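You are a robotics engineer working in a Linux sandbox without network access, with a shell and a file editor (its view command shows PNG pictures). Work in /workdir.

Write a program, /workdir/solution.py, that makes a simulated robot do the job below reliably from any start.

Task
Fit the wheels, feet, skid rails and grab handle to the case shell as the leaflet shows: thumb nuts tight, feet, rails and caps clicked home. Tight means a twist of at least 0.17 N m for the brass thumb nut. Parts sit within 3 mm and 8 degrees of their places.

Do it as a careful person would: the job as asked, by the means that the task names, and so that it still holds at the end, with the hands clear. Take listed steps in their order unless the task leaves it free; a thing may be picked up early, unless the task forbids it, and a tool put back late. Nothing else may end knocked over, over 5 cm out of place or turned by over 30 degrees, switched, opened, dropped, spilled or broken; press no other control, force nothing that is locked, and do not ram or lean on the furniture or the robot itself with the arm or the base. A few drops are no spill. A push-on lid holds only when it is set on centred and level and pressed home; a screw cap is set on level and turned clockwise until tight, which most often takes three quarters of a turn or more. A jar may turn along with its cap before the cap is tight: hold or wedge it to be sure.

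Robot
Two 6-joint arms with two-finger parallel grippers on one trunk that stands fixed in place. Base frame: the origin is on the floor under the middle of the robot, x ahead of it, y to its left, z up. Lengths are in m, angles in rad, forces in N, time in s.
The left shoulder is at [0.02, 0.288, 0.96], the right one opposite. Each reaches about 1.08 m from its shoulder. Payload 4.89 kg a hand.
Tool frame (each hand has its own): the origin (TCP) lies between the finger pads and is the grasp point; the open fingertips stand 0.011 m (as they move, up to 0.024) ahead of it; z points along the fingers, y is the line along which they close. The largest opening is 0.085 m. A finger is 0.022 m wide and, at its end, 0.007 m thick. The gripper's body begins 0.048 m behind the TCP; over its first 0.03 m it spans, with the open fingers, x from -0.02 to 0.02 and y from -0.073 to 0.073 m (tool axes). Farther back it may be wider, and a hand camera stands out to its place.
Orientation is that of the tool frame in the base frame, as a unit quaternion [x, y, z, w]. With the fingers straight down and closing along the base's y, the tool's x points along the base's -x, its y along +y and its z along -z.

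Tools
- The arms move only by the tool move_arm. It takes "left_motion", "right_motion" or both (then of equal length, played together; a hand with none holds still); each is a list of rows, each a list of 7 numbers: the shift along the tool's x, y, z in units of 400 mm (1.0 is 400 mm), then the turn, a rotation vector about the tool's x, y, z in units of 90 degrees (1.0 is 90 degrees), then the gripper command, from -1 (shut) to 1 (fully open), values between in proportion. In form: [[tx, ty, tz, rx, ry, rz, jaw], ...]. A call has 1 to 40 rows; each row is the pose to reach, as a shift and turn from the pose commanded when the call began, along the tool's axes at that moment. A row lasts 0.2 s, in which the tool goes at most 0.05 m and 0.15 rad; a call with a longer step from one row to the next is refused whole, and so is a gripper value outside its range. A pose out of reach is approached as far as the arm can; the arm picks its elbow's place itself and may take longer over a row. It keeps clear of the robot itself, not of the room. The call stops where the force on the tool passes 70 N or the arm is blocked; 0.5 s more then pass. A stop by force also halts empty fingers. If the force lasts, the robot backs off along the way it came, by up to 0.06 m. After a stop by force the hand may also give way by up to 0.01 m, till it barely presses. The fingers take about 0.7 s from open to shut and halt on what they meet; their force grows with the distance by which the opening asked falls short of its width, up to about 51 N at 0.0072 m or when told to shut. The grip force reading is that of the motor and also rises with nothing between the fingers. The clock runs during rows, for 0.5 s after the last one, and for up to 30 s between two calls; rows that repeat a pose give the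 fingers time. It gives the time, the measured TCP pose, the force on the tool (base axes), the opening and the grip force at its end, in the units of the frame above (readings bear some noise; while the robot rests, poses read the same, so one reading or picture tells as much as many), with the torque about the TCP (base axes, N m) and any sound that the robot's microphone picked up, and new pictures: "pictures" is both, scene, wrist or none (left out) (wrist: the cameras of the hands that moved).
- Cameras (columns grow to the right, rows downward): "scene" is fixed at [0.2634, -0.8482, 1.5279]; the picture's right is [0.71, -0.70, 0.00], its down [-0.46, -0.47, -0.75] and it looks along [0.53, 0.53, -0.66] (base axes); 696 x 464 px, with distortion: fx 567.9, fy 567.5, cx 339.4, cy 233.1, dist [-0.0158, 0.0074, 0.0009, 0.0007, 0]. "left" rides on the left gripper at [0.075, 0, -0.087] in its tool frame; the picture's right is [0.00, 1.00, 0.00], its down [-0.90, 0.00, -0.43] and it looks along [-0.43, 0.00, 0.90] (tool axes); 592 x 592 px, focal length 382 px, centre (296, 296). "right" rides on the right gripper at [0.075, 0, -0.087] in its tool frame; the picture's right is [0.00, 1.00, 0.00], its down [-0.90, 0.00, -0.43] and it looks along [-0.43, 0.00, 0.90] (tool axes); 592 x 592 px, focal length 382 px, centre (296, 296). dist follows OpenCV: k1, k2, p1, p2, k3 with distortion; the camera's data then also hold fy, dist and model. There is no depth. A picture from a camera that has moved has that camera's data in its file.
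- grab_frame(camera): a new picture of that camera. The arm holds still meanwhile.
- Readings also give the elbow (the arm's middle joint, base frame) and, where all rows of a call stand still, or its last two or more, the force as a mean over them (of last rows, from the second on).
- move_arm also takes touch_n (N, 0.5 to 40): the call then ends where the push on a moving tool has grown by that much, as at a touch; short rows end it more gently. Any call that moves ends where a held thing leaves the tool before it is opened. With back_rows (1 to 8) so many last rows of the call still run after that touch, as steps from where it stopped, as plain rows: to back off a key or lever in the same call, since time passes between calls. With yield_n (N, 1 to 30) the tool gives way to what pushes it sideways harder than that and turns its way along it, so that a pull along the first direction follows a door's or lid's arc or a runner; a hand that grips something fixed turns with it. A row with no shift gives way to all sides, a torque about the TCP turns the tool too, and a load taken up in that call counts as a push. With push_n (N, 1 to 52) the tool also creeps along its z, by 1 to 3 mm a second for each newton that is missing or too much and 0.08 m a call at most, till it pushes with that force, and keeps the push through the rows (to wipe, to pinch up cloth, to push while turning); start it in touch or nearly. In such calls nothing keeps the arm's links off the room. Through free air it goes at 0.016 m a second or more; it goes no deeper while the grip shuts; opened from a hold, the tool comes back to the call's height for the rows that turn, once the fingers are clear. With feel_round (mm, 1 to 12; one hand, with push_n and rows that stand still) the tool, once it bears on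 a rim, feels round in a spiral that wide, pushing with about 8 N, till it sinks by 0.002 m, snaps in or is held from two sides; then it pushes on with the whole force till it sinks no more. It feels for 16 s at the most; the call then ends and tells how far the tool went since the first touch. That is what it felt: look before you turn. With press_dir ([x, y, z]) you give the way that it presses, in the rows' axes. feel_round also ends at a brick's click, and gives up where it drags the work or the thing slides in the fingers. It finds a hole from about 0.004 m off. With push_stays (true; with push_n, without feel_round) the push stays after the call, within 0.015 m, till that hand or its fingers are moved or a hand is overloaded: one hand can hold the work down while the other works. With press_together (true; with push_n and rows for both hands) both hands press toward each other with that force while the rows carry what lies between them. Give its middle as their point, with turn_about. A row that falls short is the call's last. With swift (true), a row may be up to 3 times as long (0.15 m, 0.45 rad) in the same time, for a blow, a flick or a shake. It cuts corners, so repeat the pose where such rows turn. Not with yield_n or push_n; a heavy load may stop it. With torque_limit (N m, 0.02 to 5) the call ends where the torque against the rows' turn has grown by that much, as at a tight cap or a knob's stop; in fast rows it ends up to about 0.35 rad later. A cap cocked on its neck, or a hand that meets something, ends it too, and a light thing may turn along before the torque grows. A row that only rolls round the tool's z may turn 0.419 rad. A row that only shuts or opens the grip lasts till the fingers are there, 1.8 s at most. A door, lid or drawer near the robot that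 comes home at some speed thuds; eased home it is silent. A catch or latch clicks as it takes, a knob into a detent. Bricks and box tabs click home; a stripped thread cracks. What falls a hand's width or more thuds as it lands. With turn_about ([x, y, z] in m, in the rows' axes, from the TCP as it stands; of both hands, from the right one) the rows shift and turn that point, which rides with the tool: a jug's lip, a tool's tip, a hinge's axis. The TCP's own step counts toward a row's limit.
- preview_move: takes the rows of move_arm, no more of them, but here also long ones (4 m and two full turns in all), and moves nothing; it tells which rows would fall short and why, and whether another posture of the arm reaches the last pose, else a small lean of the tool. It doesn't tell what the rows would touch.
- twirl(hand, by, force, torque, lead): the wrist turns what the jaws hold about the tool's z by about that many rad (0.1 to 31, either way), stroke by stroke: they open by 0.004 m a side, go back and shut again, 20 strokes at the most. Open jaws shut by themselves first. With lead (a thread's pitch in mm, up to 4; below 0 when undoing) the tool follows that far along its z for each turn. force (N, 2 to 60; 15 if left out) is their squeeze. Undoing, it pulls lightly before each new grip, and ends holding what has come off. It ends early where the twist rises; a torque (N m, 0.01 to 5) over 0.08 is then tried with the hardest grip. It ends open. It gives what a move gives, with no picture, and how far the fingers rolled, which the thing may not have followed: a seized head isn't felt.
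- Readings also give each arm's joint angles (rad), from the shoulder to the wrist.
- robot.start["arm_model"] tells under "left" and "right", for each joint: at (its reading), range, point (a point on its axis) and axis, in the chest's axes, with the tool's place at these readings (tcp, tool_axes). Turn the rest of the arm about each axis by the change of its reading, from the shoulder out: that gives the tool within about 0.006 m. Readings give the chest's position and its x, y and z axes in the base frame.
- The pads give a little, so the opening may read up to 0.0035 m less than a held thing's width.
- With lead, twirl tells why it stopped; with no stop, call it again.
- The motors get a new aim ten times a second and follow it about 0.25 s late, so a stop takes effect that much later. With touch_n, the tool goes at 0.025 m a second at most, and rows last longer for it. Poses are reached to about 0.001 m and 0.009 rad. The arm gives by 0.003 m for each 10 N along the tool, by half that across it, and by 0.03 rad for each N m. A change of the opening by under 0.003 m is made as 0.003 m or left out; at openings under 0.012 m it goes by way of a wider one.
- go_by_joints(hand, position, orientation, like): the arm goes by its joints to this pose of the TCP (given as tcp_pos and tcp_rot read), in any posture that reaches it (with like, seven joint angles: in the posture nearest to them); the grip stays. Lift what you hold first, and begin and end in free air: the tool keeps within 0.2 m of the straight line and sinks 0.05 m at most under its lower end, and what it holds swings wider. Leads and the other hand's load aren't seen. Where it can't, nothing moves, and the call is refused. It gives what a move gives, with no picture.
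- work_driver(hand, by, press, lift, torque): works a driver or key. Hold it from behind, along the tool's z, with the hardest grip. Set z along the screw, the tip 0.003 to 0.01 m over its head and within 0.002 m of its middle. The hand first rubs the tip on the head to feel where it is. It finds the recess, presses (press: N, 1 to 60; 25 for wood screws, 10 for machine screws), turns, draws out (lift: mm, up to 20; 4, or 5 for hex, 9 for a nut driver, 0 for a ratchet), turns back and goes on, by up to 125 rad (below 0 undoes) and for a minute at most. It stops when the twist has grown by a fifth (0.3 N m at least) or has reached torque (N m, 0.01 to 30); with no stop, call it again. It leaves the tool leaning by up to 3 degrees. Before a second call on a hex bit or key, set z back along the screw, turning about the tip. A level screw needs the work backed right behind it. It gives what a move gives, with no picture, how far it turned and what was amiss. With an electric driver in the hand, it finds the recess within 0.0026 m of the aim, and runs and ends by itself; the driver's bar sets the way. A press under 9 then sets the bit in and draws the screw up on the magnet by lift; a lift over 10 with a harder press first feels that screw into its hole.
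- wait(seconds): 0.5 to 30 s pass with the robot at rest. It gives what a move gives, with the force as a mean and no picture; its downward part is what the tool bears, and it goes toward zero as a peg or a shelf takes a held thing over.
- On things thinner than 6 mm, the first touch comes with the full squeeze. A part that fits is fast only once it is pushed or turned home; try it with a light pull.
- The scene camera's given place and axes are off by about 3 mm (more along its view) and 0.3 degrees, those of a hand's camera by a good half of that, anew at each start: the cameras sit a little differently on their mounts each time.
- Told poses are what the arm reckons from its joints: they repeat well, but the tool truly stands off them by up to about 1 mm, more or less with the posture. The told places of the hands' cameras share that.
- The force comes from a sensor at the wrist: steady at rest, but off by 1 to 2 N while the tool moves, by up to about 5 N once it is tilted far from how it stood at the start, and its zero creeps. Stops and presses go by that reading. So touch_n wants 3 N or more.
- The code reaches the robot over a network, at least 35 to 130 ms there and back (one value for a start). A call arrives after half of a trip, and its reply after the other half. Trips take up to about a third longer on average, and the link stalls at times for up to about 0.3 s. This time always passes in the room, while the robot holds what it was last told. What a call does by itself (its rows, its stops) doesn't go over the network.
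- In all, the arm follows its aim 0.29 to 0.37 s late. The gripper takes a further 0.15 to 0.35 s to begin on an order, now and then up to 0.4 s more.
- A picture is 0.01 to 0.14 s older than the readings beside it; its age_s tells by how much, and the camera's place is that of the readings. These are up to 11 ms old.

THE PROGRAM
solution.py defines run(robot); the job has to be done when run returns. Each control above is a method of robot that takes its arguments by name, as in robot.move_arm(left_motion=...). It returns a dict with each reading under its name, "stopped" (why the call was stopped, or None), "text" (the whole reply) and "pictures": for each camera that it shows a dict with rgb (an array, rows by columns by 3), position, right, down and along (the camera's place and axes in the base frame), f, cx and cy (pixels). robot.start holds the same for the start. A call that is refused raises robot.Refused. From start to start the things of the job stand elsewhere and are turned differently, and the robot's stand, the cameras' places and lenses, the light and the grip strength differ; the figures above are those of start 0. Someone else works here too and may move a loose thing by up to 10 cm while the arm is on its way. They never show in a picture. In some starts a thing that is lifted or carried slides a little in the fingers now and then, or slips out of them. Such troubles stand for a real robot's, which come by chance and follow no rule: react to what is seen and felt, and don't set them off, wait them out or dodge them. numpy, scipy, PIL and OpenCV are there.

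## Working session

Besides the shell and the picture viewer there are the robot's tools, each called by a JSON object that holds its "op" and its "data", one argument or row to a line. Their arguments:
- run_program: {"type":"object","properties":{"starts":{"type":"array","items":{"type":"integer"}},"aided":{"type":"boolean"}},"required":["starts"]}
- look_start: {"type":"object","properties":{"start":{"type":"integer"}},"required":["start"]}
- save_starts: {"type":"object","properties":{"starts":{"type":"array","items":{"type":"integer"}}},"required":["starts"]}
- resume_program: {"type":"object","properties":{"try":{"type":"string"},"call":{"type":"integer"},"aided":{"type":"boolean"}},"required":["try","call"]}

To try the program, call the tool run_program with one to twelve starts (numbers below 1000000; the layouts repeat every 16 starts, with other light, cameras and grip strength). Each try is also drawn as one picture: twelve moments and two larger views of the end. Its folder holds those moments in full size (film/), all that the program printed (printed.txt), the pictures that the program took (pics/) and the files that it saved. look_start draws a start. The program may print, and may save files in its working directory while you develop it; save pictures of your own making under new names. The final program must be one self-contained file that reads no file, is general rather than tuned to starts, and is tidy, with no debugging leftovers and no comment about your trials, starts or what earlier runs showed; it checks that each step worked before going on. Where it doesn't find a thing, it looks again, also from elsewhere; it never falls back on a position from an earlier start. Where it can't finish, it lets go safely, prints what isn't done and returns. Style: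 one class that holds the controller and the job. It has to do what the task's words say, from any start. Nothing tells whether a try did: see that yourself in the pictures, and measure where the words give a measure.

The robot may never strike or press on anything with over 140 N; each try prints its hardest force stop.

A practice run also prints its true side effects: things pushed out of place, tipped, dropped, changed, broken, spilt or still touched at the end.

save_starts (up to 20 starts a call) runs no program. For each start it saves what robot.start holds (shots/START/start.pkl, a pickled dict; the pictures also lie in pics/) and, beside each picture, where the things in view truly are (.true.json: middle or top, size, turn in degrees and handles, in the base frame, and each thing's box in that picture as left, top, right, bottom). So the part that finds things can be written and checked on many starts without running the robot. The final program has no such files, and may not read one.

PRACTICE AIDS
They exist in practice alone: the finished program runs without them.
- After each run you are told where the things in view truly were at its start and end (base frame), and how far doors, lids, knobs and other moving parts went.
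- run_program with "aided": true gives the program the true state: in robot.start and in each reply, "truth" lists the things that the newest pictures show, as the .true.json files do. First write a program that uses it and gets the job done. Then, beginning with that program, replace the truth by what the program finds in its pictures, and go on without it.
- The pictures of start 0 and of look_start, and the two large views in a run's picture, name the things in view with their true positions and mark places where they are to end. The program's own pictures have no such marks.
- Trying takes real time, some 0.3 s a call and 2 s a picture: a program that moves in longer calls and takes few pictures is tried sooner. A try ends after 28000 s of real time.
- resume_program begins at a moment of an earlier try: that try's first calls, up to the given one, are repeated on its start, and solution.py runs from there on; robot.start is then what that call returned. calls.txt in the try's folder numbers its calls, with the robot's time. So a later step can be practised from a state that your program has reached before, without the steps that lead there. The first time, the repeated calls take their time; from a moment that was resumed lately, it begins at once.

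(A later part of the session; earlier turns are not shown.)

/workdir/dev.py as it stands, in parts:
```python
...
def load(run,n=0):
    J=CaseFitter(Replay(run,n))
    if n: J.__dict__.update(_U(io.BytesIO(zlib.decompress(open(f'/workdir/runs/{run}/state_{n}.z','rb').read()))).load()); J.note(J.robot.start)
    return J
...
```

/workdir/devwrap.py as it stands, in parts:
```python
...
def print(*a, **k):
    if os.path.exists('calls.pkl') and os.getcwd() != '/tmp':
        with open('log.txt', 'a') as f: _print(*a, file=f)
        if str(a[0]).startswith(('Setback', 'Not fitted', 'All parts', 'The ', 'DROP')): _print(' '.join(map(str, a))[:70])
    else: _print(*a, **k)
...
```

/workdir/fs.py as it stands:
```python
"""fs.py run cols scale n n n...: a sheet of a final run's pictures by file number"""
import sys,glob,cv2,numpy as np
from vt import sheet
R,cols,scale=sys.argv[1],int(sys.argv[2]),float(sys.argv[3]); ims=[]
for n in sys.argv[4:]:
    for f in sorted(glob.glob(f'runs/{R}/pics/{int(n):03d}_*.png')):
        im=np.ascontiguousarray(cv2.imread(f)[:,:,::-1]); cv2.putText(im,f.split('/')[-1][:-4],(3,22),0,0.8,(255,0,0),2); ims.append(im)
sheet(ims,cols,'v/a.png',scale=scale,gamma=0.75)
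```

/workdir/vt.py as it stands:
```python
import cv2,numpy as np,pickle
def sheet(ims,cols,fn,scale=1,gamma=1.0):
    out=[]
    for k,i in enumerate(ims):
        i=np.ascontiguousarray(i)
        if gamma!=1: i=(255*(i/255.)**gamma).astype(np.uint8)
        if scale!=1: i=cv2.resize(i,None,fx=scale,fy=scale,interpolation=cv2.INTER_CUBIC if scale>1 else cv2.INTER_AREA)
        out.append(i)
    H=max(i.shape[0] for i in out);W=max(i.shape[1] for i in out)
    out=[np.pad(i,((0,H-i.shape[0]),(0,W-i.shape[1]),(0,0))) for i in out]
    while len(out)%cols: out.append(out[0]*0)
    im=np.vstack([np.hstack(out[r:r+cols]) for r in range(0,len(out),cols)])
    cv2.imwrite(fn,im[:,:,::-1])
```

```bash
cd /workdir && python - <<'E'
import glob,json,os
for R in ('043_start89','043_start93'):
    fs=sorted(glob.glob(f'/workdir/runs/{R}/pics/*.json'),key=lambda f:int(os.path.basename(f).split('_')[0]))
    out=[]
    for f in fs:
        d=json.load(open(f)); p=d['position']
        n=int(os.path.basename(f).split('_')[0])
        if 130<n<450: out.append(f"{n}{os.path.basename(f).split('_')[1][0]}({p[0]:.2f},{p[1]:.2f},{p[2]:.3f})" if p[2]<1.11 else 'S')
    print(R,' '.join(out))
E
grep -n -B12 -A3 "not in the fingers" runs/029_start66/log.txt | cut -c1-170
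```

```text
043_start89 S 132r(0.94,-0.31,0.975) 135r(0.87,-0.34,0.932) 137r(0.87,-0.34,0.903) 138r(0.71,-0.18,0.984) 140r(0.71,-0.17,0.952) 147r(0.71,-0.17,0.996) 149r(0.92,-0.22,0.976) 151r(0.85,-0.25,0.932) 153r(0.85,-0.25,0.902) 154r(0.63,0.08,0.985) 157r(0.63,0.08,0.952) 163r(0.63,0.08,0.996) 166l(0.94,0.35,0.984) 169l(0.86,0.33,0.893) 171l(0.86,0.33,0.864) 172l(0.63,0.08,0.976) 174l(0.63,0.08,0.947) 181l(0.63,0.08,0.989) 182l(0.85,0.24,0.964) 183l(0.85,0.24,0.881) 185l(0.85,0.24,0.850) 186l(0.70,-0.18,0.965) 188l(0.70,-0.18,0.933) 195l(0.70,-0.18,0.976) 197r(0.69,-0.41,0.925) 198r(0.65,-0.40,0.883) 200r(0.65,-0.40,0.853) 204r(0.73,0.11,0.984) 206r(0.73,0.11,0.952) 211r(0.73,0.11,0.942) 258r(0.73,0.09,1.001) 262r(0.65,-0.25,0.924) 263r(0.61,-0.25,0.883) 265r(0.61,-0.25,0.854) 266r(0.78,-0.19,0.985) 268r(0.78,-0.19,0.954) 315r(0.77,-0.18,1.002) 316r(0.67,-0.56,0.924) 317r(0.63,-0.54,0.883) 319r(0.63,-0.54,0.853) 320r(0.68,-0.23,0.983) 322r(0.68,-0.23,0.954) S S S S S S S S S S 347r(0.70,-0.20,1.046) 348r(0.73,-0.25,0.997) 349r(0.72,-0.11,1.002) S S S S S S S S S S 365r(0.61,-0.21,0.918) 366r(0.67,-0.26,0.919) 367r(0.67,-0.12,0.924) 370r(0.80,-0.56,0.924) 371r(0.76,-0.54,0.883) 373r(0.76,-0.54,0.853) 376r(0.83,0.14,0.984) 378r(0.83,0.14,0.952) 428r(0.83,0.10,1.001) 433l(0.68,-0.20,0.926) 434l(0.64,-0.21,0.900) 436l(0.64,-0.21,0.871) 438l(0.56,-0.29,0.785) 445r(0.62,-0.29,0.922) 446r(0.68,-0.36,0.923) 447r(0.66,-0.23,0.929)
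043_start93 S 134r(0.98,-0.42,0.975) 136r(0.89,-0.39,0.917) 139r(0.89,-0.39,0.888) 140r(0.73,-0.14,0.989) 142r(0.73,-0.15,0.959) 148r(0.73,-0.15,1.001) 151r(0.99,-0.33,0.975) 153r(0.90,-0.30,0.917) 155r(0.90,-0.30,0.887) 156r(0.72,0.13,0.971) 158r(0.72,0.13,0.938) 165r(0.72,0.13,0.979) 168l(1.00,0.31,0.984) 170l(0.91,0.28,0.874) 173l(0.91,0.28,0.844) 174l(0.71,0.13,0.958) 176l(0.71,0.13,0.928) 182l(0.71,0.13,0.969) 184l(1.01,0.22,0.984) 187l(0.91,0.19,0.864) 189l(0.91,0.19,0.835) 190l(0.68,-0.14,0.950) 192l(0.68,-0.14,0.917) 198l(0.68,-0.14,0.961) 201r(0.87,-0.26,0.925) 202r(0.83,-0.26,0.882) 204r(0.83,-0.26,0.854) 206r(0.81,-0.15,0.984) 208r(0.81,-0.15,0.955) 254r(0.81,-0.16,1.002) 258r(0.86,-0.48,0.925) 259r(0.82,-0.47,0.883) 261r(0.82,-0.47,0.853) 264r(0.92,-0.16,0.983) 266r(0.92,-0.16,0.953) S S S S S S S S S S 290r(0.81,-0.18,1.048) 291r(0.84,-0.23,0.996) 292r(0.82,-0.09,1.002) S S S S S S S S S S 308r(0.85,-0.13,0.894) 311r(0.94,-0.23,0.902) 312r(0.96,-0.14,0.935) 314r(0.82,-0.40,0.924) 315r(0.77,-0.39,0.883) 317r(0.77,-0.39,0.853) 320r(0.92,-0.16,0.984) 322r(0.91,-0.16,0.954) 366r(0.91,-0.17,1.002) 370l(0.79,0.49,0.924) 371l(0.75,0.48,0.882) 373l(0.75,0.48,0.853) 374l(0.79,0.08,0.983) 376l(0.79,0.08,0.951) 422l(0.79,0.10,1.001) 425r(1.00,-0.11,0.925) 426r(1.02,-0.10,0.896) 428r(1.02,-0.10,0.866) 431r(0.66,-0.25,0.895) 437r(0.63,-0.22,0.917) 438r(0.69,-0.30,0.916) 440r(0.69,-0.15,0.916) 442r(0.70,-0.25,0.932) 443r(0.65,-0.26,0.873) 445r(0.64,-0.26,0.852) 447r(0.83,0.15,0.984) 449r(0.83,0.14,0.954)
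151-[174 540s] seen thumb nut e0.76 c0.96 [0.1  0.63 0.  ] [ 0.   -0.    0.07] 
152-[175 542s] near thumb nut e0.87 c1.00 [ 0.15 -0.29 -0.  ] [ 0.    0.   -0.01] 
153-[176 544s] down to grasp None -0.457
154-[177 546s] gripped thumb nut e0.94 c0.99 [-0.3  -0.7   0.08] [-0.04  0.18  0.  ] open 24.4
155-[178 552s] in hand thumb nut e0.92 c0.98 [-0.21  0.55  0.35] [-0.05 -0.21 -0.01] open 24.4
156-[178 552s] shell shell e0.85 c0.99 [-0.24 -1.39 -0.  ] [-0.    0.   -0.09] 
157-[180 556s] in hand thumb nut e0.93 c0.99 [0.11 0.17 0.1 ] [ 0.18  0.07 -0.  ] open 24.4
158-[180 556s] shell shell e0.90 c0.96 [-0.13  0.28  0.  ] [-0.    0.   -0.04] 
159-[182 558s] off [0.16 0.57 9.43]
160-[183 560s] down thumb nut stopped in row 4 TOUCH [-0.94 -0.03  6.63]
161-[185 565s] stroke 0.557 5.631 None [0.8, 0.0, 0.6] [0.02, 0.09, 0.01] 24.4
162-[188 574s] stroke 1.114 5.631 None [-5.1, 0.1, 3.6] [0.01, 0.25, 0.05] 12.0
163:Setback: the thumb nut is not in the fingers
164-[201 625s] shell fits [(np.float64(0.88), array([2.3, 3.5])), (np.float64(0.88), array([2.3, 3.5])), (np.float64(0.28), array([ 33.8, 137.5])), (np.float64(0.23), arr
165-[201 625s] missing []
166-    shell        0.88 up  1.00 [743.9  66.6 785.5] -77.0
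```

```bash
cd /workdir && python fs.py 043_start89 3 0.7 319 320 322 347 348 365 && cp v/a.png v/b.png && python fs.py 043_start93 3 0.7 261 264 266 290 291 308 && python -c "
import cv2,numpy as np
cv2.imwrite('v/a.png',np.vstack([cv2.imread('v/b.png'),cv2.imread('v/a.png')]))"; sed -n 316,332p runs/043_start89/calls.txt | tr '\n' ';'; echo; sed -n 250,268p runs/043_start93/calls.txt | tr '\n' ';'
```

```text
316 995.8 s move_arm;317 1002.6 s move_arm;318 1008.6 s move_arm;319 1012.6 s move_arm;320 1017.7 s move_arm;321 1038.6 s move_arm;322 1042.3 s move_arm;323 1044.9 s move_arm;324 1047.3 s move_arm;325 1049.0 s move_arm;326 1055.6 s move_arm;327 1060.8 s move_arm;328 1064.7 s move_arm;329 1067.8 s move_arm;330 1069.1 s move_arm;331 1070.5 s move_arm;332 1071.4 s move_arm;
250 887.9 s move_arm;251 891.8 s move_arm;252 895.8 s move_arm;253 897.4 s move_arm;254 902.0 s move_arm;255 905.2 s move_arm;256 910.0 s move_arm;257 913.4 s move_arm;258 918.0 s move_arm;259 921.7 s move_arm;260 926.3 s move_arm;261 929.8 s move_arm;262 934.8 s move_arm;263 939.9 s move_arm;264 943.7 s move_arm;265 948.4 s move_arm;266 955.1 s move_arm;267 962.9 s move_arm;268 968.6 s move_arm;
```

View /workdir/v/a.png

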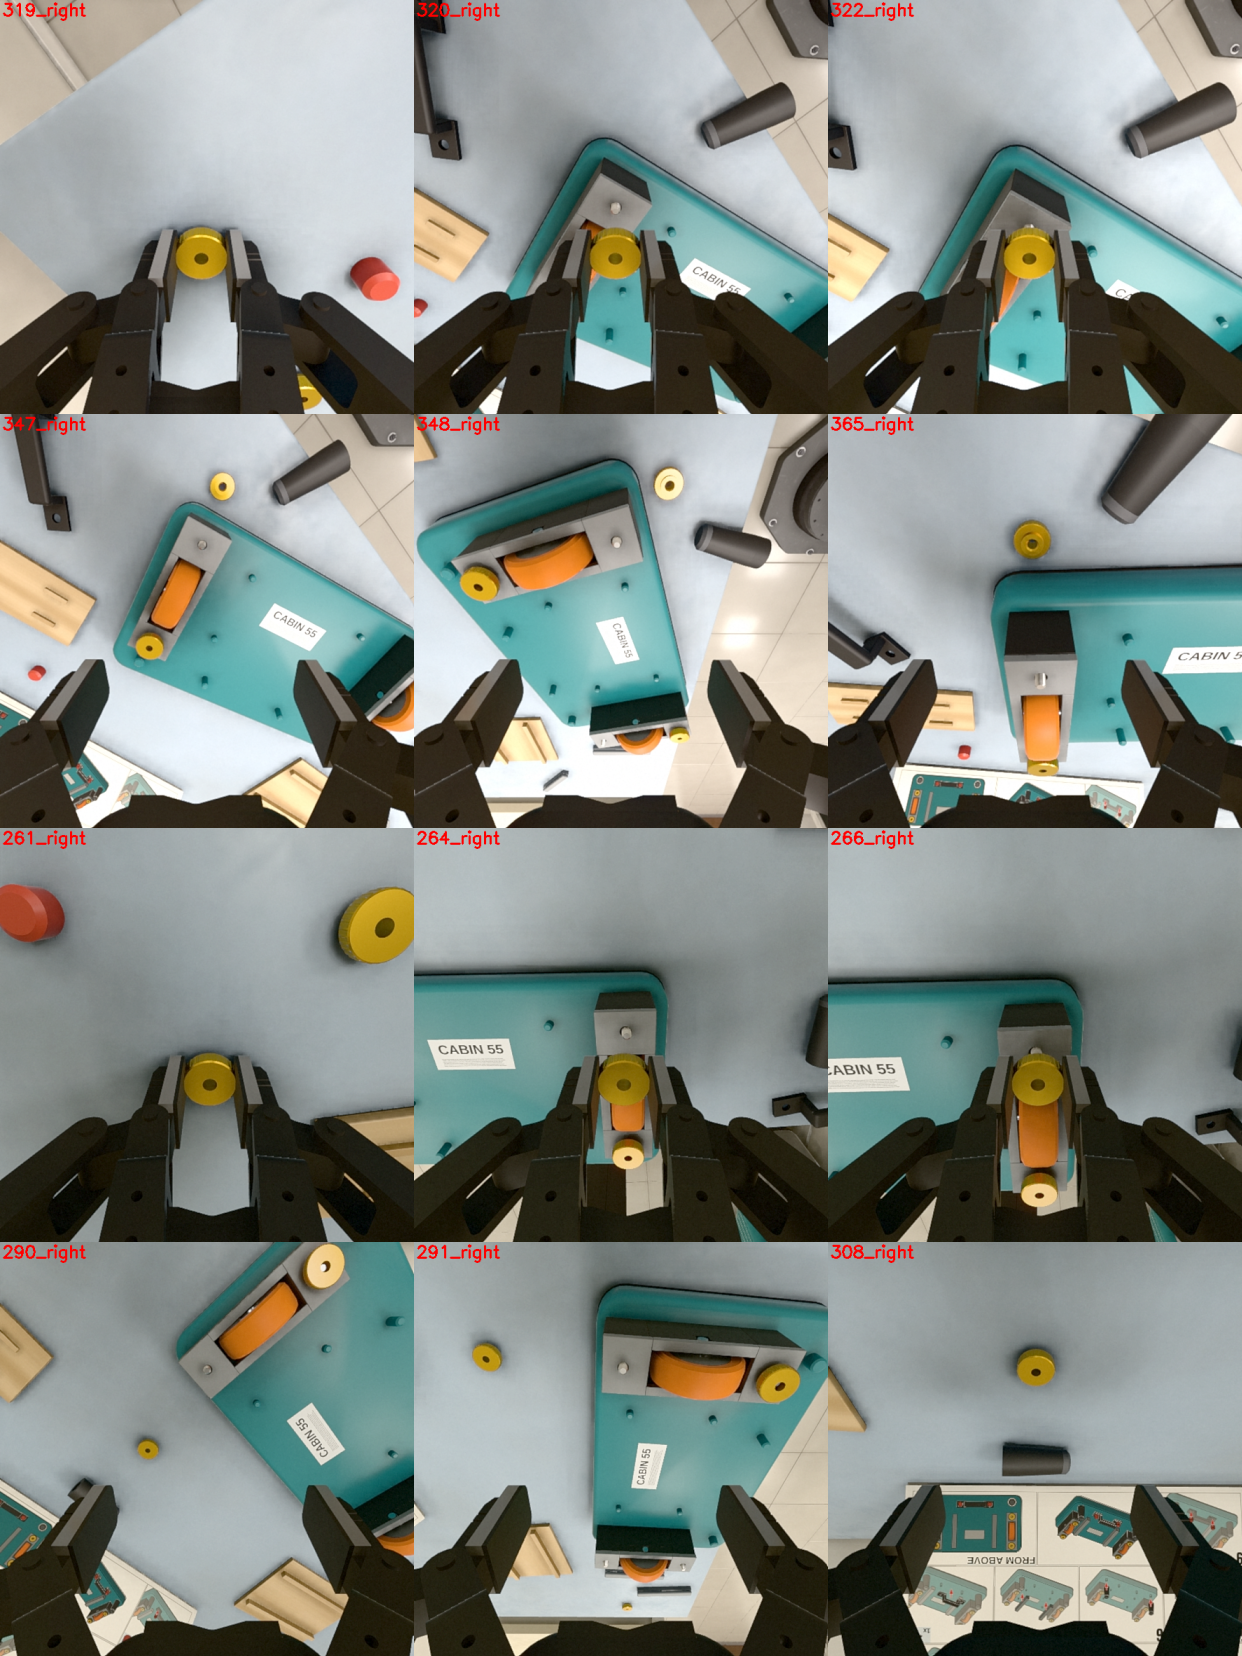

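```bash
cd /workdir && ls && wc -l src/*.py && cat src/a_geo.py src/b_arm.py
```

```text
bak_028
bak_035
bak_040
base.py
build.py
cal.py
dev.py
dev_034.py
devwrap.py
e.py
ed.py
fin.py
final_043.py
fs.py
idt.py
kin_test.py
lg.sh
lint.py
meas.py
o0.txt
pics
pinch.py
q.py
q2.py
runs
shots
sl.py
solution.py
src
st.py
start0
t.py
t2.py
t3.py
t4.py
t5.py
t6.py
t7.py
t8.py
t9.py
v
vt.py
x1.py
x2.py
x3.py
x4.py
x5.py
x6.py
x7.py
x8.py
x9.py
   212 src/a_geo.py
    90 src/b_arm.py
   185 src/c_kit.py
   341 src/d_see.py
   153 src/e_plan.py
   439 src/f_job.py
   613 src/g_job.py
  2033 total
"""Fits wheels, feet, skid rails and grab handle to a case shell, in the leaflet's order.

The hand cameras find every part by its colour and measure it by fitting the edges of its shape. The shell is slid
to where the arms reach all its studs. Each part is then picked up, measured in the fingers, lined up with its seat,
let down by touch, pressed or screwed home, and checked in a picture.
"""
import math
from functools import lru_cache
from itertools import product, takewhile
from types import SimpleNamespace as Record

import cv2
import numpy as np
from scipy.spatial import ConvexHull, KDTree
from scipy.spatial.transform import Rotation

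MM = 0.001
DEGREE = math.pi / 180
EX, EY, EZ = np.eye(3)
HANDS = ('left', 'right')


# ---------------------------------------------------------------- poses

def frame(position=(0, 0, 0), axes=None):
    pose = np.eye(4)
    pose[:3, 3] = position
    if axes is not None:
        pose[:3, :3] = axes
    return pose


def turn(vector):
    return cv2.Rodrigues(np.asarray(vector, float))[0]


def turn_vector(axes):
    return Rotation.from_matrix(axes).as_rotvec()


def spin(angle, axis=EZ):
    return frame(axes=turn(axis * angle))


def inverse(pose):
    return frame(-pose[:3, :3].T @ pose[:3, 3], pose[:3, :3].T)


def apply(pose, points):
    return np.asarray(points) @ pose[:3, :3].T + pose[:3, 3]


def shifted(pose, shift):
    moved = np.array(pose)
    moved[..., :3, 3] += shift
    return moved


def turned(pose, vector, centre):
    """The pose turned about a point."""
    axes = turn(vector)
    return frame(centre + axes @ (pose[:3, 3] - centre), axes @ pose[:3, :3])


def unit(vector):
    return vector / np.linalg.norm(vector, axis=-1, keepdims=True)


def swing(start, end):
    """The shortest turn that brings one direction to another."""
    axis = np.cross(start, end)
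    sine = np.linalg.norm(axis)
    return (axis / sine if sine > 1e-9 else EY) * math.atan2(sine, start @ end)


def line(start, end, step=45 * MM, angle=0.13):
    """Poses on the straight way from one pose to another, the first left out."""
    shift, vector = end[:3, 3] - start[:3, 3], turn_vector(end[:3, :3] @ start[:3, :3].T)
    count = math.ceil(max(np.linalg.norm(shift) / step, np.linalg.norm(vector) / angle, 0.5))
    return [frame(start[:3, 3] + shift * k / count, turn(vector * k / count) @ start[:3, :3])
            for k in range(1, count + 1)]


# ---------------------------------------------------------------- shapes (given in mm)

def box(x0, x1, y0, y1, z0, z1):
    return np.array([(x, y, z) for x in (x0, x1) for y in (y0, y1) for z in (z0, z1)], float)


def ring(radius, z, x=0, y=0, sides=40):
    angle = np.arange(sides) * 2 * np.pi / sides
    return np.c_[x + radius * np.cos(angle), y + radius * np.sin(angle), np.full(sides, z)]


def lathe(profile, x=0, y=0, sides=40):
    return np.vstack([ring(radius, z, x, y, sides) for radius, z in profile])


def rectangle(x0, x1, y0, y1, z):
    return np.array([(x0, y0, z), (x1, y0, z), (x1, y1, z), (x0, y1, z)], float)


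def rounded(half_x, half_y, corner, z0, z1, fillet):
    """A block with round corners and a round top edge."""
    levels = [(corner, z0)] + [(corner - fillet * (1 - math.cos(a)) + 0.01, z1 - fillet * (1 - math.sin(a)))
                               for a in np.linspace(0, np.pi / 2, 6)]
    return np.vstack([lathe(levels, sx * (half_x - corner), sy * (half_y - corner), 28)
                      for sx in (-1, 1) for sy in (-1, 1)])


def mirrored(solids, axis):
    """The solids and their mirror images across one axis."""
    return list(solids) + [solid * (1 - 2 * axis) for solid in solids]


def depth_in(planes, points):
    """How far points lie outside a convex solid; below zero inside."""
    return (points @ planes[:, :3].T + planes[:, 3]).max(-1)


def outside(body, points):
    return np.min([depth_in(planes, points) for planes in body.planes], axis=0)


def lattice(low, high, step):
    """Evenly spread points that fill a box."""
    axes = [np.linspace(a, b, math.ceil((b - a) / step) + 1) for a, b in zip(low, high)]
    return np.stack(np.meshgrid(*axes, indexing='ij'), -1).reshape(-1, len(axes))


def solid_body(solids):
    """A body of convex solids."""
    hulls = [ConvexHull(points * MM) for points in solids]
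    corners = [hull.points[hull.vertices] for hull in hulls]
    middles = [(c.min(0) + c.max(0)) / 2 for c in corners]
    vertices = np.vstack(corners)
    middle = (vertices.min(0) + vertices.max(0)) / 2
    return Record(hulls=hulls, planes=[np.unique(hull.equations.round(7), axis=0) for hull in hulls],
                  corners=corners, middles=middles, vertices=vertices, middle=middle,
                  radii=[np.linalg.norm(c - m, axis=1).max() for c, m in zip(corners, middles)],
                  radius=np.linalg.norm(vertices - middle, axis=1).max())


def edged_body(solids, marks=(), faint=(), step=1.5):
    """A body with sample points on its edges and on the marks on its faces. A mark is an outline, the way it faces and
    its weight. Faint solids show no usable edges."""
    body = solid_body(list(solids) + list(faint))
    samples = []

    def sample(a, b, face_a, face_b, sharp, least=0.0):
        count = max(1, round(np.linalg.norm(b - a) / (step * MM)))
        along = (np.arange(count)[:, None] + 0.5) / count
        weight = max(np.linalg.norm(b - a) / count / (step * MM), least)
        return np.c_[a + along * (b - a), np.tile(np.r_[unit(b - a), face_a, face_b, sharp, weight], (count, 1))]

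    for index, hull in enumerate(body.hulls[:len(solids)]):
        own = []
        for face, (corners, neighbours) in enumerate(zip(hull.simplices, hull.neighbors)):
            for k, other in enumerate(neighbours):
                bend = hull.equations[face, :3] @ hull.equations[other, :3]
                if other > face and bend < 0.99999:
                    a, b = hull.points[np.delete(corners, k)]
                    own.append(sample(a, b, hull.equations[face, :3], hull.equations[other, :3], bend < 0.85))
        own = np.vstack(own)
        for other, planes in enumerate(body.planes):
            if other != index:
                own = own[depth_in(planes, own[:, :3]) > 0.05 * MM]
        samples.append(own)
    for outline, normal, weight in marks:
        samples += [sample(a * MM, b * MM, normal, normal, True, 0.6) * np.r_[np.ones(13), weight]
                    for a, b in zip(outline, np.roll(outline, 1, 0))]
    samples = np.vstack(samples)
    body.points, body.tangents, body.face_a, body.face_b = np.split(samples[:, :12], 4, axis=1)
    body.sharp, body.weights = samples[:, 12] > 0, samples[:, 13]
    return body


def skin(solids, step):
    """Points spread over the faces of convex solids."""
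    points = []
    for hull in solid_body(solids).hulls:
        for a, b, c in hull.points[hull.simplices]:
            count = math.ceil(max(np.linalg.norm(side) for side in (b - a, c - a, c - b)) / (step * MM))
            points += [a + (i * (b - a) + j * (c - a)) / count for i in range(count + 1) for j in range(count + 1 - i)]
    points = np.array(points)
    return points[np.unique(np.round(points / (0.7 * step * MM)), axis=0, return_index=True)[1]]


def hidden(points, eye, body, pose, margin=-0.15 * MM):
    """Which points the body, grown by the margin, hides from the eye."""
    back = inverse(pose)
    points, eye = apply(back, points), apply(back, eye)
    rays = points - eye
    squares = (rays ** 2).sum(1)

    def passing(middle, radius):
        closest = np.clip(rays @ (middle - eye) / squares, 0, 1)
        return ((eye + closest[:, None] * rays - middle) ** 2).sum(1) < (radius + 2 * abs(margin)) ** 2

    result = np.zeros(len(points), bool)
    if not passing(body.middle, body.radius).any():
        return result
    for planes, middle, radius in zip(body.planes, body.middles, body.radii):
        near = np.flatnonzero(passing(middle, radius) & ~result)
        if len(near):
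            start = planes[:, :3] @ eye + planes[:, 3] - margin
            slope = rays[near] @ planes[:, :3].T
            crossing = -start / np.where(np.abs(slope) < 1e-12, 1e-12, slope)
            enter = np.where(slope < 0, crossing, 0).max(1)
            leave = np.where(slope >= 0, crossing, 1).min(1)
            result[near] = enter < np.minimum(leave, 1)
    return result


# ---------------------------------------------------------------- the arms

ARM_BASE = np.array([0.06, -0.42, 0.96])
UPPER_ARM, FOREARM, SIDE_STEP, WRIST, HAND = 0.425, 0.392, 0.134, 0.1, 0.242
JOINT_LOW = np.array([-2.8, -1.5, 0.25, -1.0, 0.4, -2.9])
JOINT_HIGH = np.array([2.8, 1.85, 2.7, 3.0, 2.75, 2.9])
MIRROR = {'left': np.array([1.0, -1, 1]), 'right': np.ones(3)}
FULL_OPENING = 85 * MM
CAMERA = np.array([75, 0, -87]) * MM
DOWN = turn(EY * math.pi)


def arm_posture(hand, poses):
    """For tool poses, the joint angles (NaN out of reach) and the places of the wrist's three housings."""
    mirror = MIRROR[hand]
    axes = poses[..., :3, :3] * np.outer(mirror, mirror)
    ahead = axes[..., 2]
    outer = poses[..., :3, 3] * mirror - ARM_BASE - HAND * ahead
    with np.errstate(invalid='ignore'):
        pan = np.arctan2(outer[..., 1], outer[..., 0]) - np.arcsin(SIDE_STEP / np.hypot(outer[..., 0], outer[..., 1]))
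        out = np.stack([np.cos(pan), np.sin(pan), 0 * pan], -1)
        side = np.cross(EZ, out)
        link = unit(np.cross(ahead, side))
        inner = outer - WRIST * link
        far, high = (inner * out).sum(-1), inner[..., 2]
        elbow = np.arccos((far ** 2 + high ** 2 - UPPER_ARM ** 2 - FOREARM ** 2) / (2 * UPPER_ARM * FOREARM))
        lift = np.arctan2(far, high) - np.arctan2(FOREARM * np.sin(elbow), UPPER_ARM + FOREARM * np.cos(elbow))
        joints = np.stack([pan, lift, elbow, lift + elbow - np.arctan2(-link[..., 2], (link * out).sum(-1)),
                           np.arccos((ahead * side).sum(-1)),
                           np.arctan2((link * axes[..., 1]).sum(-1), -(link * axes[..., 0]).sum(-1))], -1)
    return joints, (np.stack([outer, inner, inner - SIDE_STEP * side], -2) + ARM_BASE) * mirror


def tool_pose(hand, joints):
    pan, lift, elbow, tilt, bend, roll = joints
    out, side = np.array([math.cos(pan), math.sin(pan), 0]), np.array([-math.sin(pan), math.cos(pan), 0])
    link = math.cos(lift + elbow - tilt) * out - math.sin(lift + elbow - tilt) * EZ
    ahead = math.cos(bend) * side + math.sin(bend) * np.cross(side, link)
    across = -math.cos(roll) * link - math.sin(roll) * np.cross(ahead, link)
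    position = ARM_BASE + SIDE_STEP * side + WRIST * link + HAND * ahead
    for length, angle in ((UPPER_ARM, lift), (FOREARM, lift + elbow)):
        position = position + length * (math.sin(angle) * out + math.cos(angle) * EZ)
    mirror = MIRROR[hand]
    return frame(position * mirror, np.c_[across, np.cross(ahead, across), ahead] * np.outer(mirror, mirror))


def reachable(hand, poses):
    joints = arm_posture(hand, poses)[0]
    return ((joints > JOINT_LOW) & (joints < JOINT_HIGH)).all(-1)


def within_reach(hand, pose):
    """The pose, drawn level toward the arm's base until the arm spans the distance."""
    inward = unit((ARM_BASE * MIRROR[hand] - pose[:3, 3]) * (1, 1, 0))
    options = shifted(np.tile(pose, (200, 1, 1)), np.arange(200)[:, None] * 2 * MM * inward)
    return options[np.argmax(arm_posture(hand, options)[0][:, 2] > JOINT_LOW[2] - 0.05)]


def fingertip(opening):
    """How far the fingertips stand ahead of the tool's origin."""
    return math.sqrt((57.1 * MM) ** 2 - (opening / 2 - 4.9 * MM) ** 2) - 32.9 * MM


@lru_cache(None)
def gripper_solids(millimetres):
    """The fingers at an opening, and the rest of the hand."""
    half, tip = millimetres / 2, fingertip(millimetres * MM) / MM
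    knuckle = [(13, half + 2, tip - 38), (13, half + 14, tip - 38), (13, half + 30, tip - 44),
               (18, half + 2, tip - 55), (13, half + 31, tip - 52), (19.5, 7, -80),
               (14, 61 + 0.08 * millimetres, -60 - 0.33 * millimetres)]
    fingers = [box(-11, 11, half, half + 7, tip - 37.5, tip), box(-7.5, 7.5, half + 5, half + 12, tip - 40, tip - 7)]
    camera = np.array([(x, y, z) for y in (-16, 16) for x, z in ((64, -91), (84, -80), (100, -108), (79, -119))])
    rest_of_hand = [np.vstack([rectangle(-20, 20, -21, 21, -48), box(-30, 30, -40, 40, -105, -78)]),
                    lathe([(38, -200), (38, -100)], sides=12), box(-56, -30, -16, 16, -126, -79), camera]
    return mirrored(fingers, EY), mirrored([np.vstack(mirrored([np.array(knuckle)], EX))], EY) + rest_of_hand


@lru_cache(None)
def gripper_body(millimetres):
    """What of the hand can stand in its camera's picture."""
    fingers, others = gripper_solids(millimetres)
    return solid_body(fingers + others[:3])


@lru_cache(None)
def gripper_points(millimetres):
    fingers, others = gripper_solids(millimetres)
    return skin(fingers, 5), skin(others, 10)
```

```bash
cd /workdir && cat src/c_kit.py
```

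```text
# ---------------------------------------------------------------- the kit (given in mm)

TABLE = 0.74
SHELL_TOP = 40
UNSEEN, BLUE, DARK, GREY, WHITE, TEAL, RED, ORANGE, BRASS, WOOD = range(10)
STUDS = [(x, y) for x in (-135.5, 135.5) for y in (-24.2, 80)]
STUD_HOLES = [(0, -52.1), (0, 52.1)]
WHEEL_PLACES = [(x, 27.9) for x in (-135.5, 135.5)]
FOOT_PEGS = [(x, -76) for x in (-135.5, 135.5)]
HANDLE_PEGS = [(x, -68.1) for x in (-54.2, 54.2)]
RAIL_PEGS = [(x, y) for x in (-72.5, 72.5) for y in (-12, 68)]
PEGS = [(FOOT_PEGS, 6, 54), (HANDLE_PEGS, 4, 55.7), (RAIL_PEGS, 3.2, 48)]
TYRE = ((32, 3), (31.7, 6.5), (30.8, 8.8), (29.5, 10.2), (27.8, 11), (26, 11.1))
HALF_TURN = [spin(0), spin(math.pi)]
CORNERS = (0, -5, 5, -9, 9)
ROUND = [spin(k * 15 * DEGREE) for k in range(24)]


def holes(radius, places, top, bottom=0):
    return [(ring(radius, z, x, y, 24), normal, 1) for x, y in places for z, normal in ((top, EZ), (bottom, -EZ))]


def pegs(places, radius, top, bottom=38):
    return [lathe([(radius, bottom), (radius, top - 2), (radius - 1.1, top)], x, y, 16) for x, y in places]


def seats(places, height, axes=None):
    return [frame(np.array([x, y, height]) * MM, axes) for x, y in places]


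def rest(body, up):
    """The pose of a body that lies on the table with one of its directions upward."""
    axes = turn(swing(unit(np.array(up, float)), EZ))
    middle = axes @ body.middle
    return frame((-middle[0], -middle[1], TABLE - (body.vertices @ axes[2]).min()), axes)


def grip(point, across, width, bites, asides=(0,), angles=range(0, 360, 5), alongs=(0,), price=0):
    """The ways to pinch a thing at a point, or some mm along its y from there: tool poses in its frame, from some
    angles round the line along which the fingers close, with the fingertips so many mm past the point and so many
    aside of it."""
    across, holds, costs = unit(np.array(across, float)), [], []
    first = -EZ if abs(across[2]) < 0.5 else EX
    first = unit(first - across * (first @ across))
    for angle, bite, aside, along, side in product(angles, bites, asides, alongs, (across, -across)):
        ahead = turn(across * angle * DEGREE) @ first
        holds.append(frame((point + along * EY) * MM, np.c_[np.cross(side, ahead), side, ahead])
                     @ frame((aside * MM, 0, bite * MM - fingertip(width * MM))))
        costs.append(price + 0.4 * bites.index(bite) / len(bites) + 0.04 * abs(aside) + 0.02 * along)
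    return Record(point=np.array(point) * MM, width=width * MM, least=(width - 4) * MM, holds=np.array(holds),
                  costs=np.array(costs))


def rough_grips(body, pose):
    """Level pinches across the middle of a thing as it lies, the narrowest first. The thing may turn in the fingers
    as they shut."""
    points, pinches = np.vstack([body.points, body.vertices]) - body.middle, []
    for yaw in range(0, 180, 10):
        across, along, _ = turn(EZ * yaw * DEGREE) @ pose[:3, :3]
        spread = points[np.abs(points @ along) < 25 * MM] @ across
        pinches.append((np.ptp(spread) / MM, (body.middle + across * (spread.max() + spread.min()) / 2) / MM, across))
    for width, point, across in sorted(pinches, key=lambda pinch: pinch[0]):
        if width * MM < FULL_OPENING - 8 * MM:
            yield Record(**{**vars(grip(point, across, width, (8, 4, 0, -4), (0, -8, 8))), 'least': 3 * MM})


def tipped(degrees):
    return math.sin(degrees * DEGREE), 0, math.cos(degrees * DEGREE)


def turns_matter(sort, pose):
    """Whether a thing in this pose looks different when it is turned about the upright."""
    return len(sort.spins) < len(ROUND) or abs(pose[2, 2]) < 0.99


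def same_way_up(sort, pose, other):
    return max((pose @ symmetry)[2, :3] @ other[2, :3] for symmetry in sort.spins) > math.cos(12 * DEGREE)


def nearest_rest(sort, pose):
    return max(sort.rests, key=lambda way: max((pose @ symmetry)[2, :3] @ way[2, :3] for symmetry in sort.spins))


def stages_to(sort, pose):
    """The ways to set a thing down, from its first way to the one in which it lies or will come to rest."""
    resting = nearest_rest(sort, pose)
    return [*takewhile(lambda stage: not same_way_up(sort, stage, resting), sort.stages), resting]


def yawed(sort, resting, spot):
    """The poses of a thing that rests in one way at a spot, turned all round."""
    return [shifted(spin(yaw * DEGREE) @ resting, (*spot, 0))
            for yaw in (range(0, 360, 45) if turns_matter(sort, resting) else [0])]


def kind(name, body, colours, count, ups, stages=(), level=0, trim=(), drop=0, clicks=(), **facts):
    """One sort of thing. It rests with one of its ups upward, and comes with the first, so many mm above the table.
    A fallen one is righted by way of the stages, the nearest to its first way first. It is seated with the first of
    its grips."""
    return Record(name=name, body=body, colours=colours, trim=trim, count=count, drop=drop, clicks=clicks,
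                  rests=[rest(body, up) for up in ups], stages=[rest(body, up) for up in (ups[0], *stages)],
                  comes=shifted(rest(body, ups[0]), EZ * level * MM), **facts)


SHELL = kind(
    'shell', edged_body(
        [rounded(170, 102, 21.5, 0, 40, 6.5)] + pegs(STUDS, 3.1, 91.1, 81),
        [(rectangle(-35.3, 35.3, 24.9, 55.4, 40), EZ, 1)]
        + [(ring(radius - 1.25, top, x, y, 20), EZ, 1) for places, radius, top in PEGS for x, y in places],
        pegs(STUDS, 2.9, 83) + [peg for sizes in PEGS for peg in pegs(*sizes)], step=2.5),
    (TEAL,), 1, [EZ], trim=(WHITE, DARK, GREY, ORANGE, BRASS, RED), spins=[spin(0)],
    grips=[grip((x, y, 62), EX, 40, (10, 4)) for x, y in WHEEL_PLACES])
KEEPER_RACK = Record(
    name='keeper rack', colours=(WOOD,), trim=(),
    body=solid_body([box(-86, 86, -71, 71, 0, 5)] + mirrored([box(-81, 81, 37, 47, 5, 17)], EY)))
WHEEL_RACK = Record(
    name='wheel rack', colours=(WOOD,), trim=(),
    body=solid_body([box(-86, 86, -41, 41, 0, 6)] + mirrored([box(30, 60, -23, 23, 5, 12)], EX)))
HOUSING = kind(
    'housing', edged_body(
        mirrored([box(-20, 20, 36.2, 66, 0, 38.6)], EY) + mirrored([box(13.1, 20, -4.7, 4.7, 0, 29.6)], EX)
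        + mirrored(mirrored([box(13.1, 20, 4.7, 36.2, 0, 38.6)], EX), EY), holes(4, STUD_HOLES, 38.6)),
    (DARK,), 2, [EZ, -EZ, EX, EY], [EY], trim=(GREY,), spins=HALF_TURN, seats=seats(WHEEL_PLACES, SHELL_TOP),
    entry=51.1, slack=3,
    grips=[grip((0, 0, 22), EX, 40, (10, 4)), grip((0, 0, 19.3), EX, 40, (10, 2, -6), alongs=(0, 25, 48)),
           grip((0, 0, 19.3), EZ, 38.6, (10, 2, -6), alongs=(0, 25, 42))])
WHEEL = kind(
    'wheel', edged_body(
        [lathe([(radius, side * z) for radius, z in TYRE for side in (-1, 1)], sides=60),
         lathe([(3.9, -18.8), (3.9, 18.8)], sides=20)],
        holes(21.3, [(0, 0)], 11.1, -11.1)),
    (ORANGE,), 2, [EX, tipped(17.5)], level=8, trim=(GREY, DARK, WHITE),
    spins=ROUND + [pose @ spin(math.pi, EX) for pose in ROUND],
    seats=seats(WHEEL_PLACES, 73.5, turn(-EY * math.pi / 2)),
    entry=9, slack=6.5, grips=[grip((0, 0, 0), EZ, 22, (-11, -14)), grip((0, 0, 0), EY, 64, (8, 4))])
KEEPER = kind(
    'keeper', edged_body(
        mirrored([box(-20, 20, 34.6, 66.1, -2.4, 2.4)], EY) + mirrored([box(13.1, 20, -34.6, 34.6, -2.4, 2.4)], EX),
        holes(3.8, STUD_HOLES, 2.4, -2.4)),
    (GREY,), 2, [EZ], level=17, spins=HALF_TURN + [pose @ spin(math.pi, EX) for pose in HALF_TURN],
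    seats=seats(WHEEL_PLACES, 81), entry=12.5, slack=8, drop=4,
    grips=[grip((0, 0, 0), EX, 40, (5, 3, 1.3, 0)), grip((0, 0, 0), EX, 40, (5, 1.3, 0), alongs=(25, 50)),
           grip((16.5, 0, 0), EX, 7, (4, 1.3, 0), alongs=(0, 16), price=3)])
NUT = kind(
    'thumb nut', edged_body(
        [lathe([(12.5, 4.3), (12.5, 11.1), (12, 12)])],
        [(ring(3.25, 12, sides=24), EZ, 1), (ring(12.52, 11.1), EZ, 0.6)]
        + [(ring(radius, z, sides=24), -EZ, 1) for radius, z in ((3.25, 0), (4.4, 0), (7.5, 0), (7.6, 4.3))],
        [lathe([(7.5, 0), (7.5, 4.7)], sides=24)], step=1),
    (BRASS, WOOD), 4, [EZ, -EZ, EX], [tipped(35), tipped(68), EX], trim=(WHITE,), spins=ROUND,
    seats=seats(STUDS, 83.6), entry=7.5, slack=9,
    grips=[grip((0, 0, 8), EY, 24, (6, 4, 2), angles=[0]), grip((0, 0, 8), EY, 24, (5, 3, 1.5), CORNERS)])
FOOT = kind(
    'foot', edged_body([lathe([(14.9, 0), (14.9, 12), (12.4, 58.3), (12.4, 63.2), (9.55, 66)])],
                       [(ring(6.5, 0), -EZ, 1)], step=1),
    (DARK,), 2, [(1, 0, -0.057), EZ, -EZ], trim=(GREY,), spins=ROUND, seats=seats(FOOT_PEGS, SHELL_TOP),
    entry=14, slack=9, clicks=[(0, 0, 66)],
    grips=[grip((0, 0, 36), EY, 27.5, (10, 6, 3)), grip((0, 0, 33), EZ, 66, (8, 5))])
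RAIL = kind(
    'rail', edged_body([np.vstack([box(-8, 8, -60, 60, 0, 9), rounded(8, 60, 3, 9, 15.7, 3)])],
                       [(ring(3.5, 0, 0, y), -EZ, 1) for y in (-40, 40)]
                       + [(np.array([(x * side, -57, z), (x * side, 57, z)]), side * EX, weight)
                          for side in (-1, 1) for x, z, weight in ((8, 9.5, 0.15), (7.2, 14.7, 0.5))]),
    (GREY, DARK), 2, [EZ, -EZ, EX, EY], [EY], spins=HALF_TURN, seats=seats([(-72.5, 28), (72.5, 28)], SHELL_TOP),
    entry=8, slack=5, clicks=[(0, 0, 15.7), (0, 40, 15.7), (0, -40, 15.7)],
    grips=[grip((0, 0, 9), EX, 16, (5, 3, 1, -1, -3)), grip((0, 0, 8), EX, 16, (5, 2, -1), alongs=(0, 25, 45)),
           grip((0, 0, 8), EZ, 15.7, (5, 2, -1), alongs=(0, 25, 48))])
HANDLE = kind(
    'handle', edged_body(
        mirrored([box(33, 67, -12, 12, 0, 5), box(33, 40, -10, 10, 5, 26)], EX)
        + [np.vstack([box(-40, 40, -10, 10, 26, 31.5), rectangle(-38, 38, -8, 8, 33.5)])],
        holes(4.5, [(-54.2, 0), (54.2, 0)], 5)),
    (DARK,), 1, [EZ, -EZ, (0, 1, -0.075)], [(0, 0.3, 1), EY, tipped(70)], trim=(GREY,), spins=HALF_TURN,
    seats=seats([(0, -68.1)], SHELL_TOP), entry=15.7, slack=3,
    grips=[grip((0, 0, 29), EY, 20, (8, 4)), grip((0, 0, 20), EX, 80, (6, 3, 0), CORNERS),
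           grip((50, 0, 2.5), EY, 24, (10, 6))])
CAP = kind(
    'cap', edged_body([lathe([(9, 0), (9, 12.4), (6.6, 15)])],
                      [(ring(radius, 0), -EZ, 1) for radius in (4, 5.6)], step=1),
    (RED,), 2, [EZ, -EZ, EX], [tipped(25), EX], trim=(GREY, ORANGE), spins=ROUND, seats=seats(HANDLE_PEGS, 45),
    entry=10.7, slack=7.5, clicks=[(0, 0, 15)],
    grips=[grip((0, 0, 8), EY, 18, (4, 2, 0), angles=range(-20, 21, 5)), grip((0, 0, 7), EY, 18, (4, 2), CORNERS)])
STEPS = (HOUSING, WHEEL, KEEPER, NUT, FOOT, RAIL, HANDLE, CAP)
```

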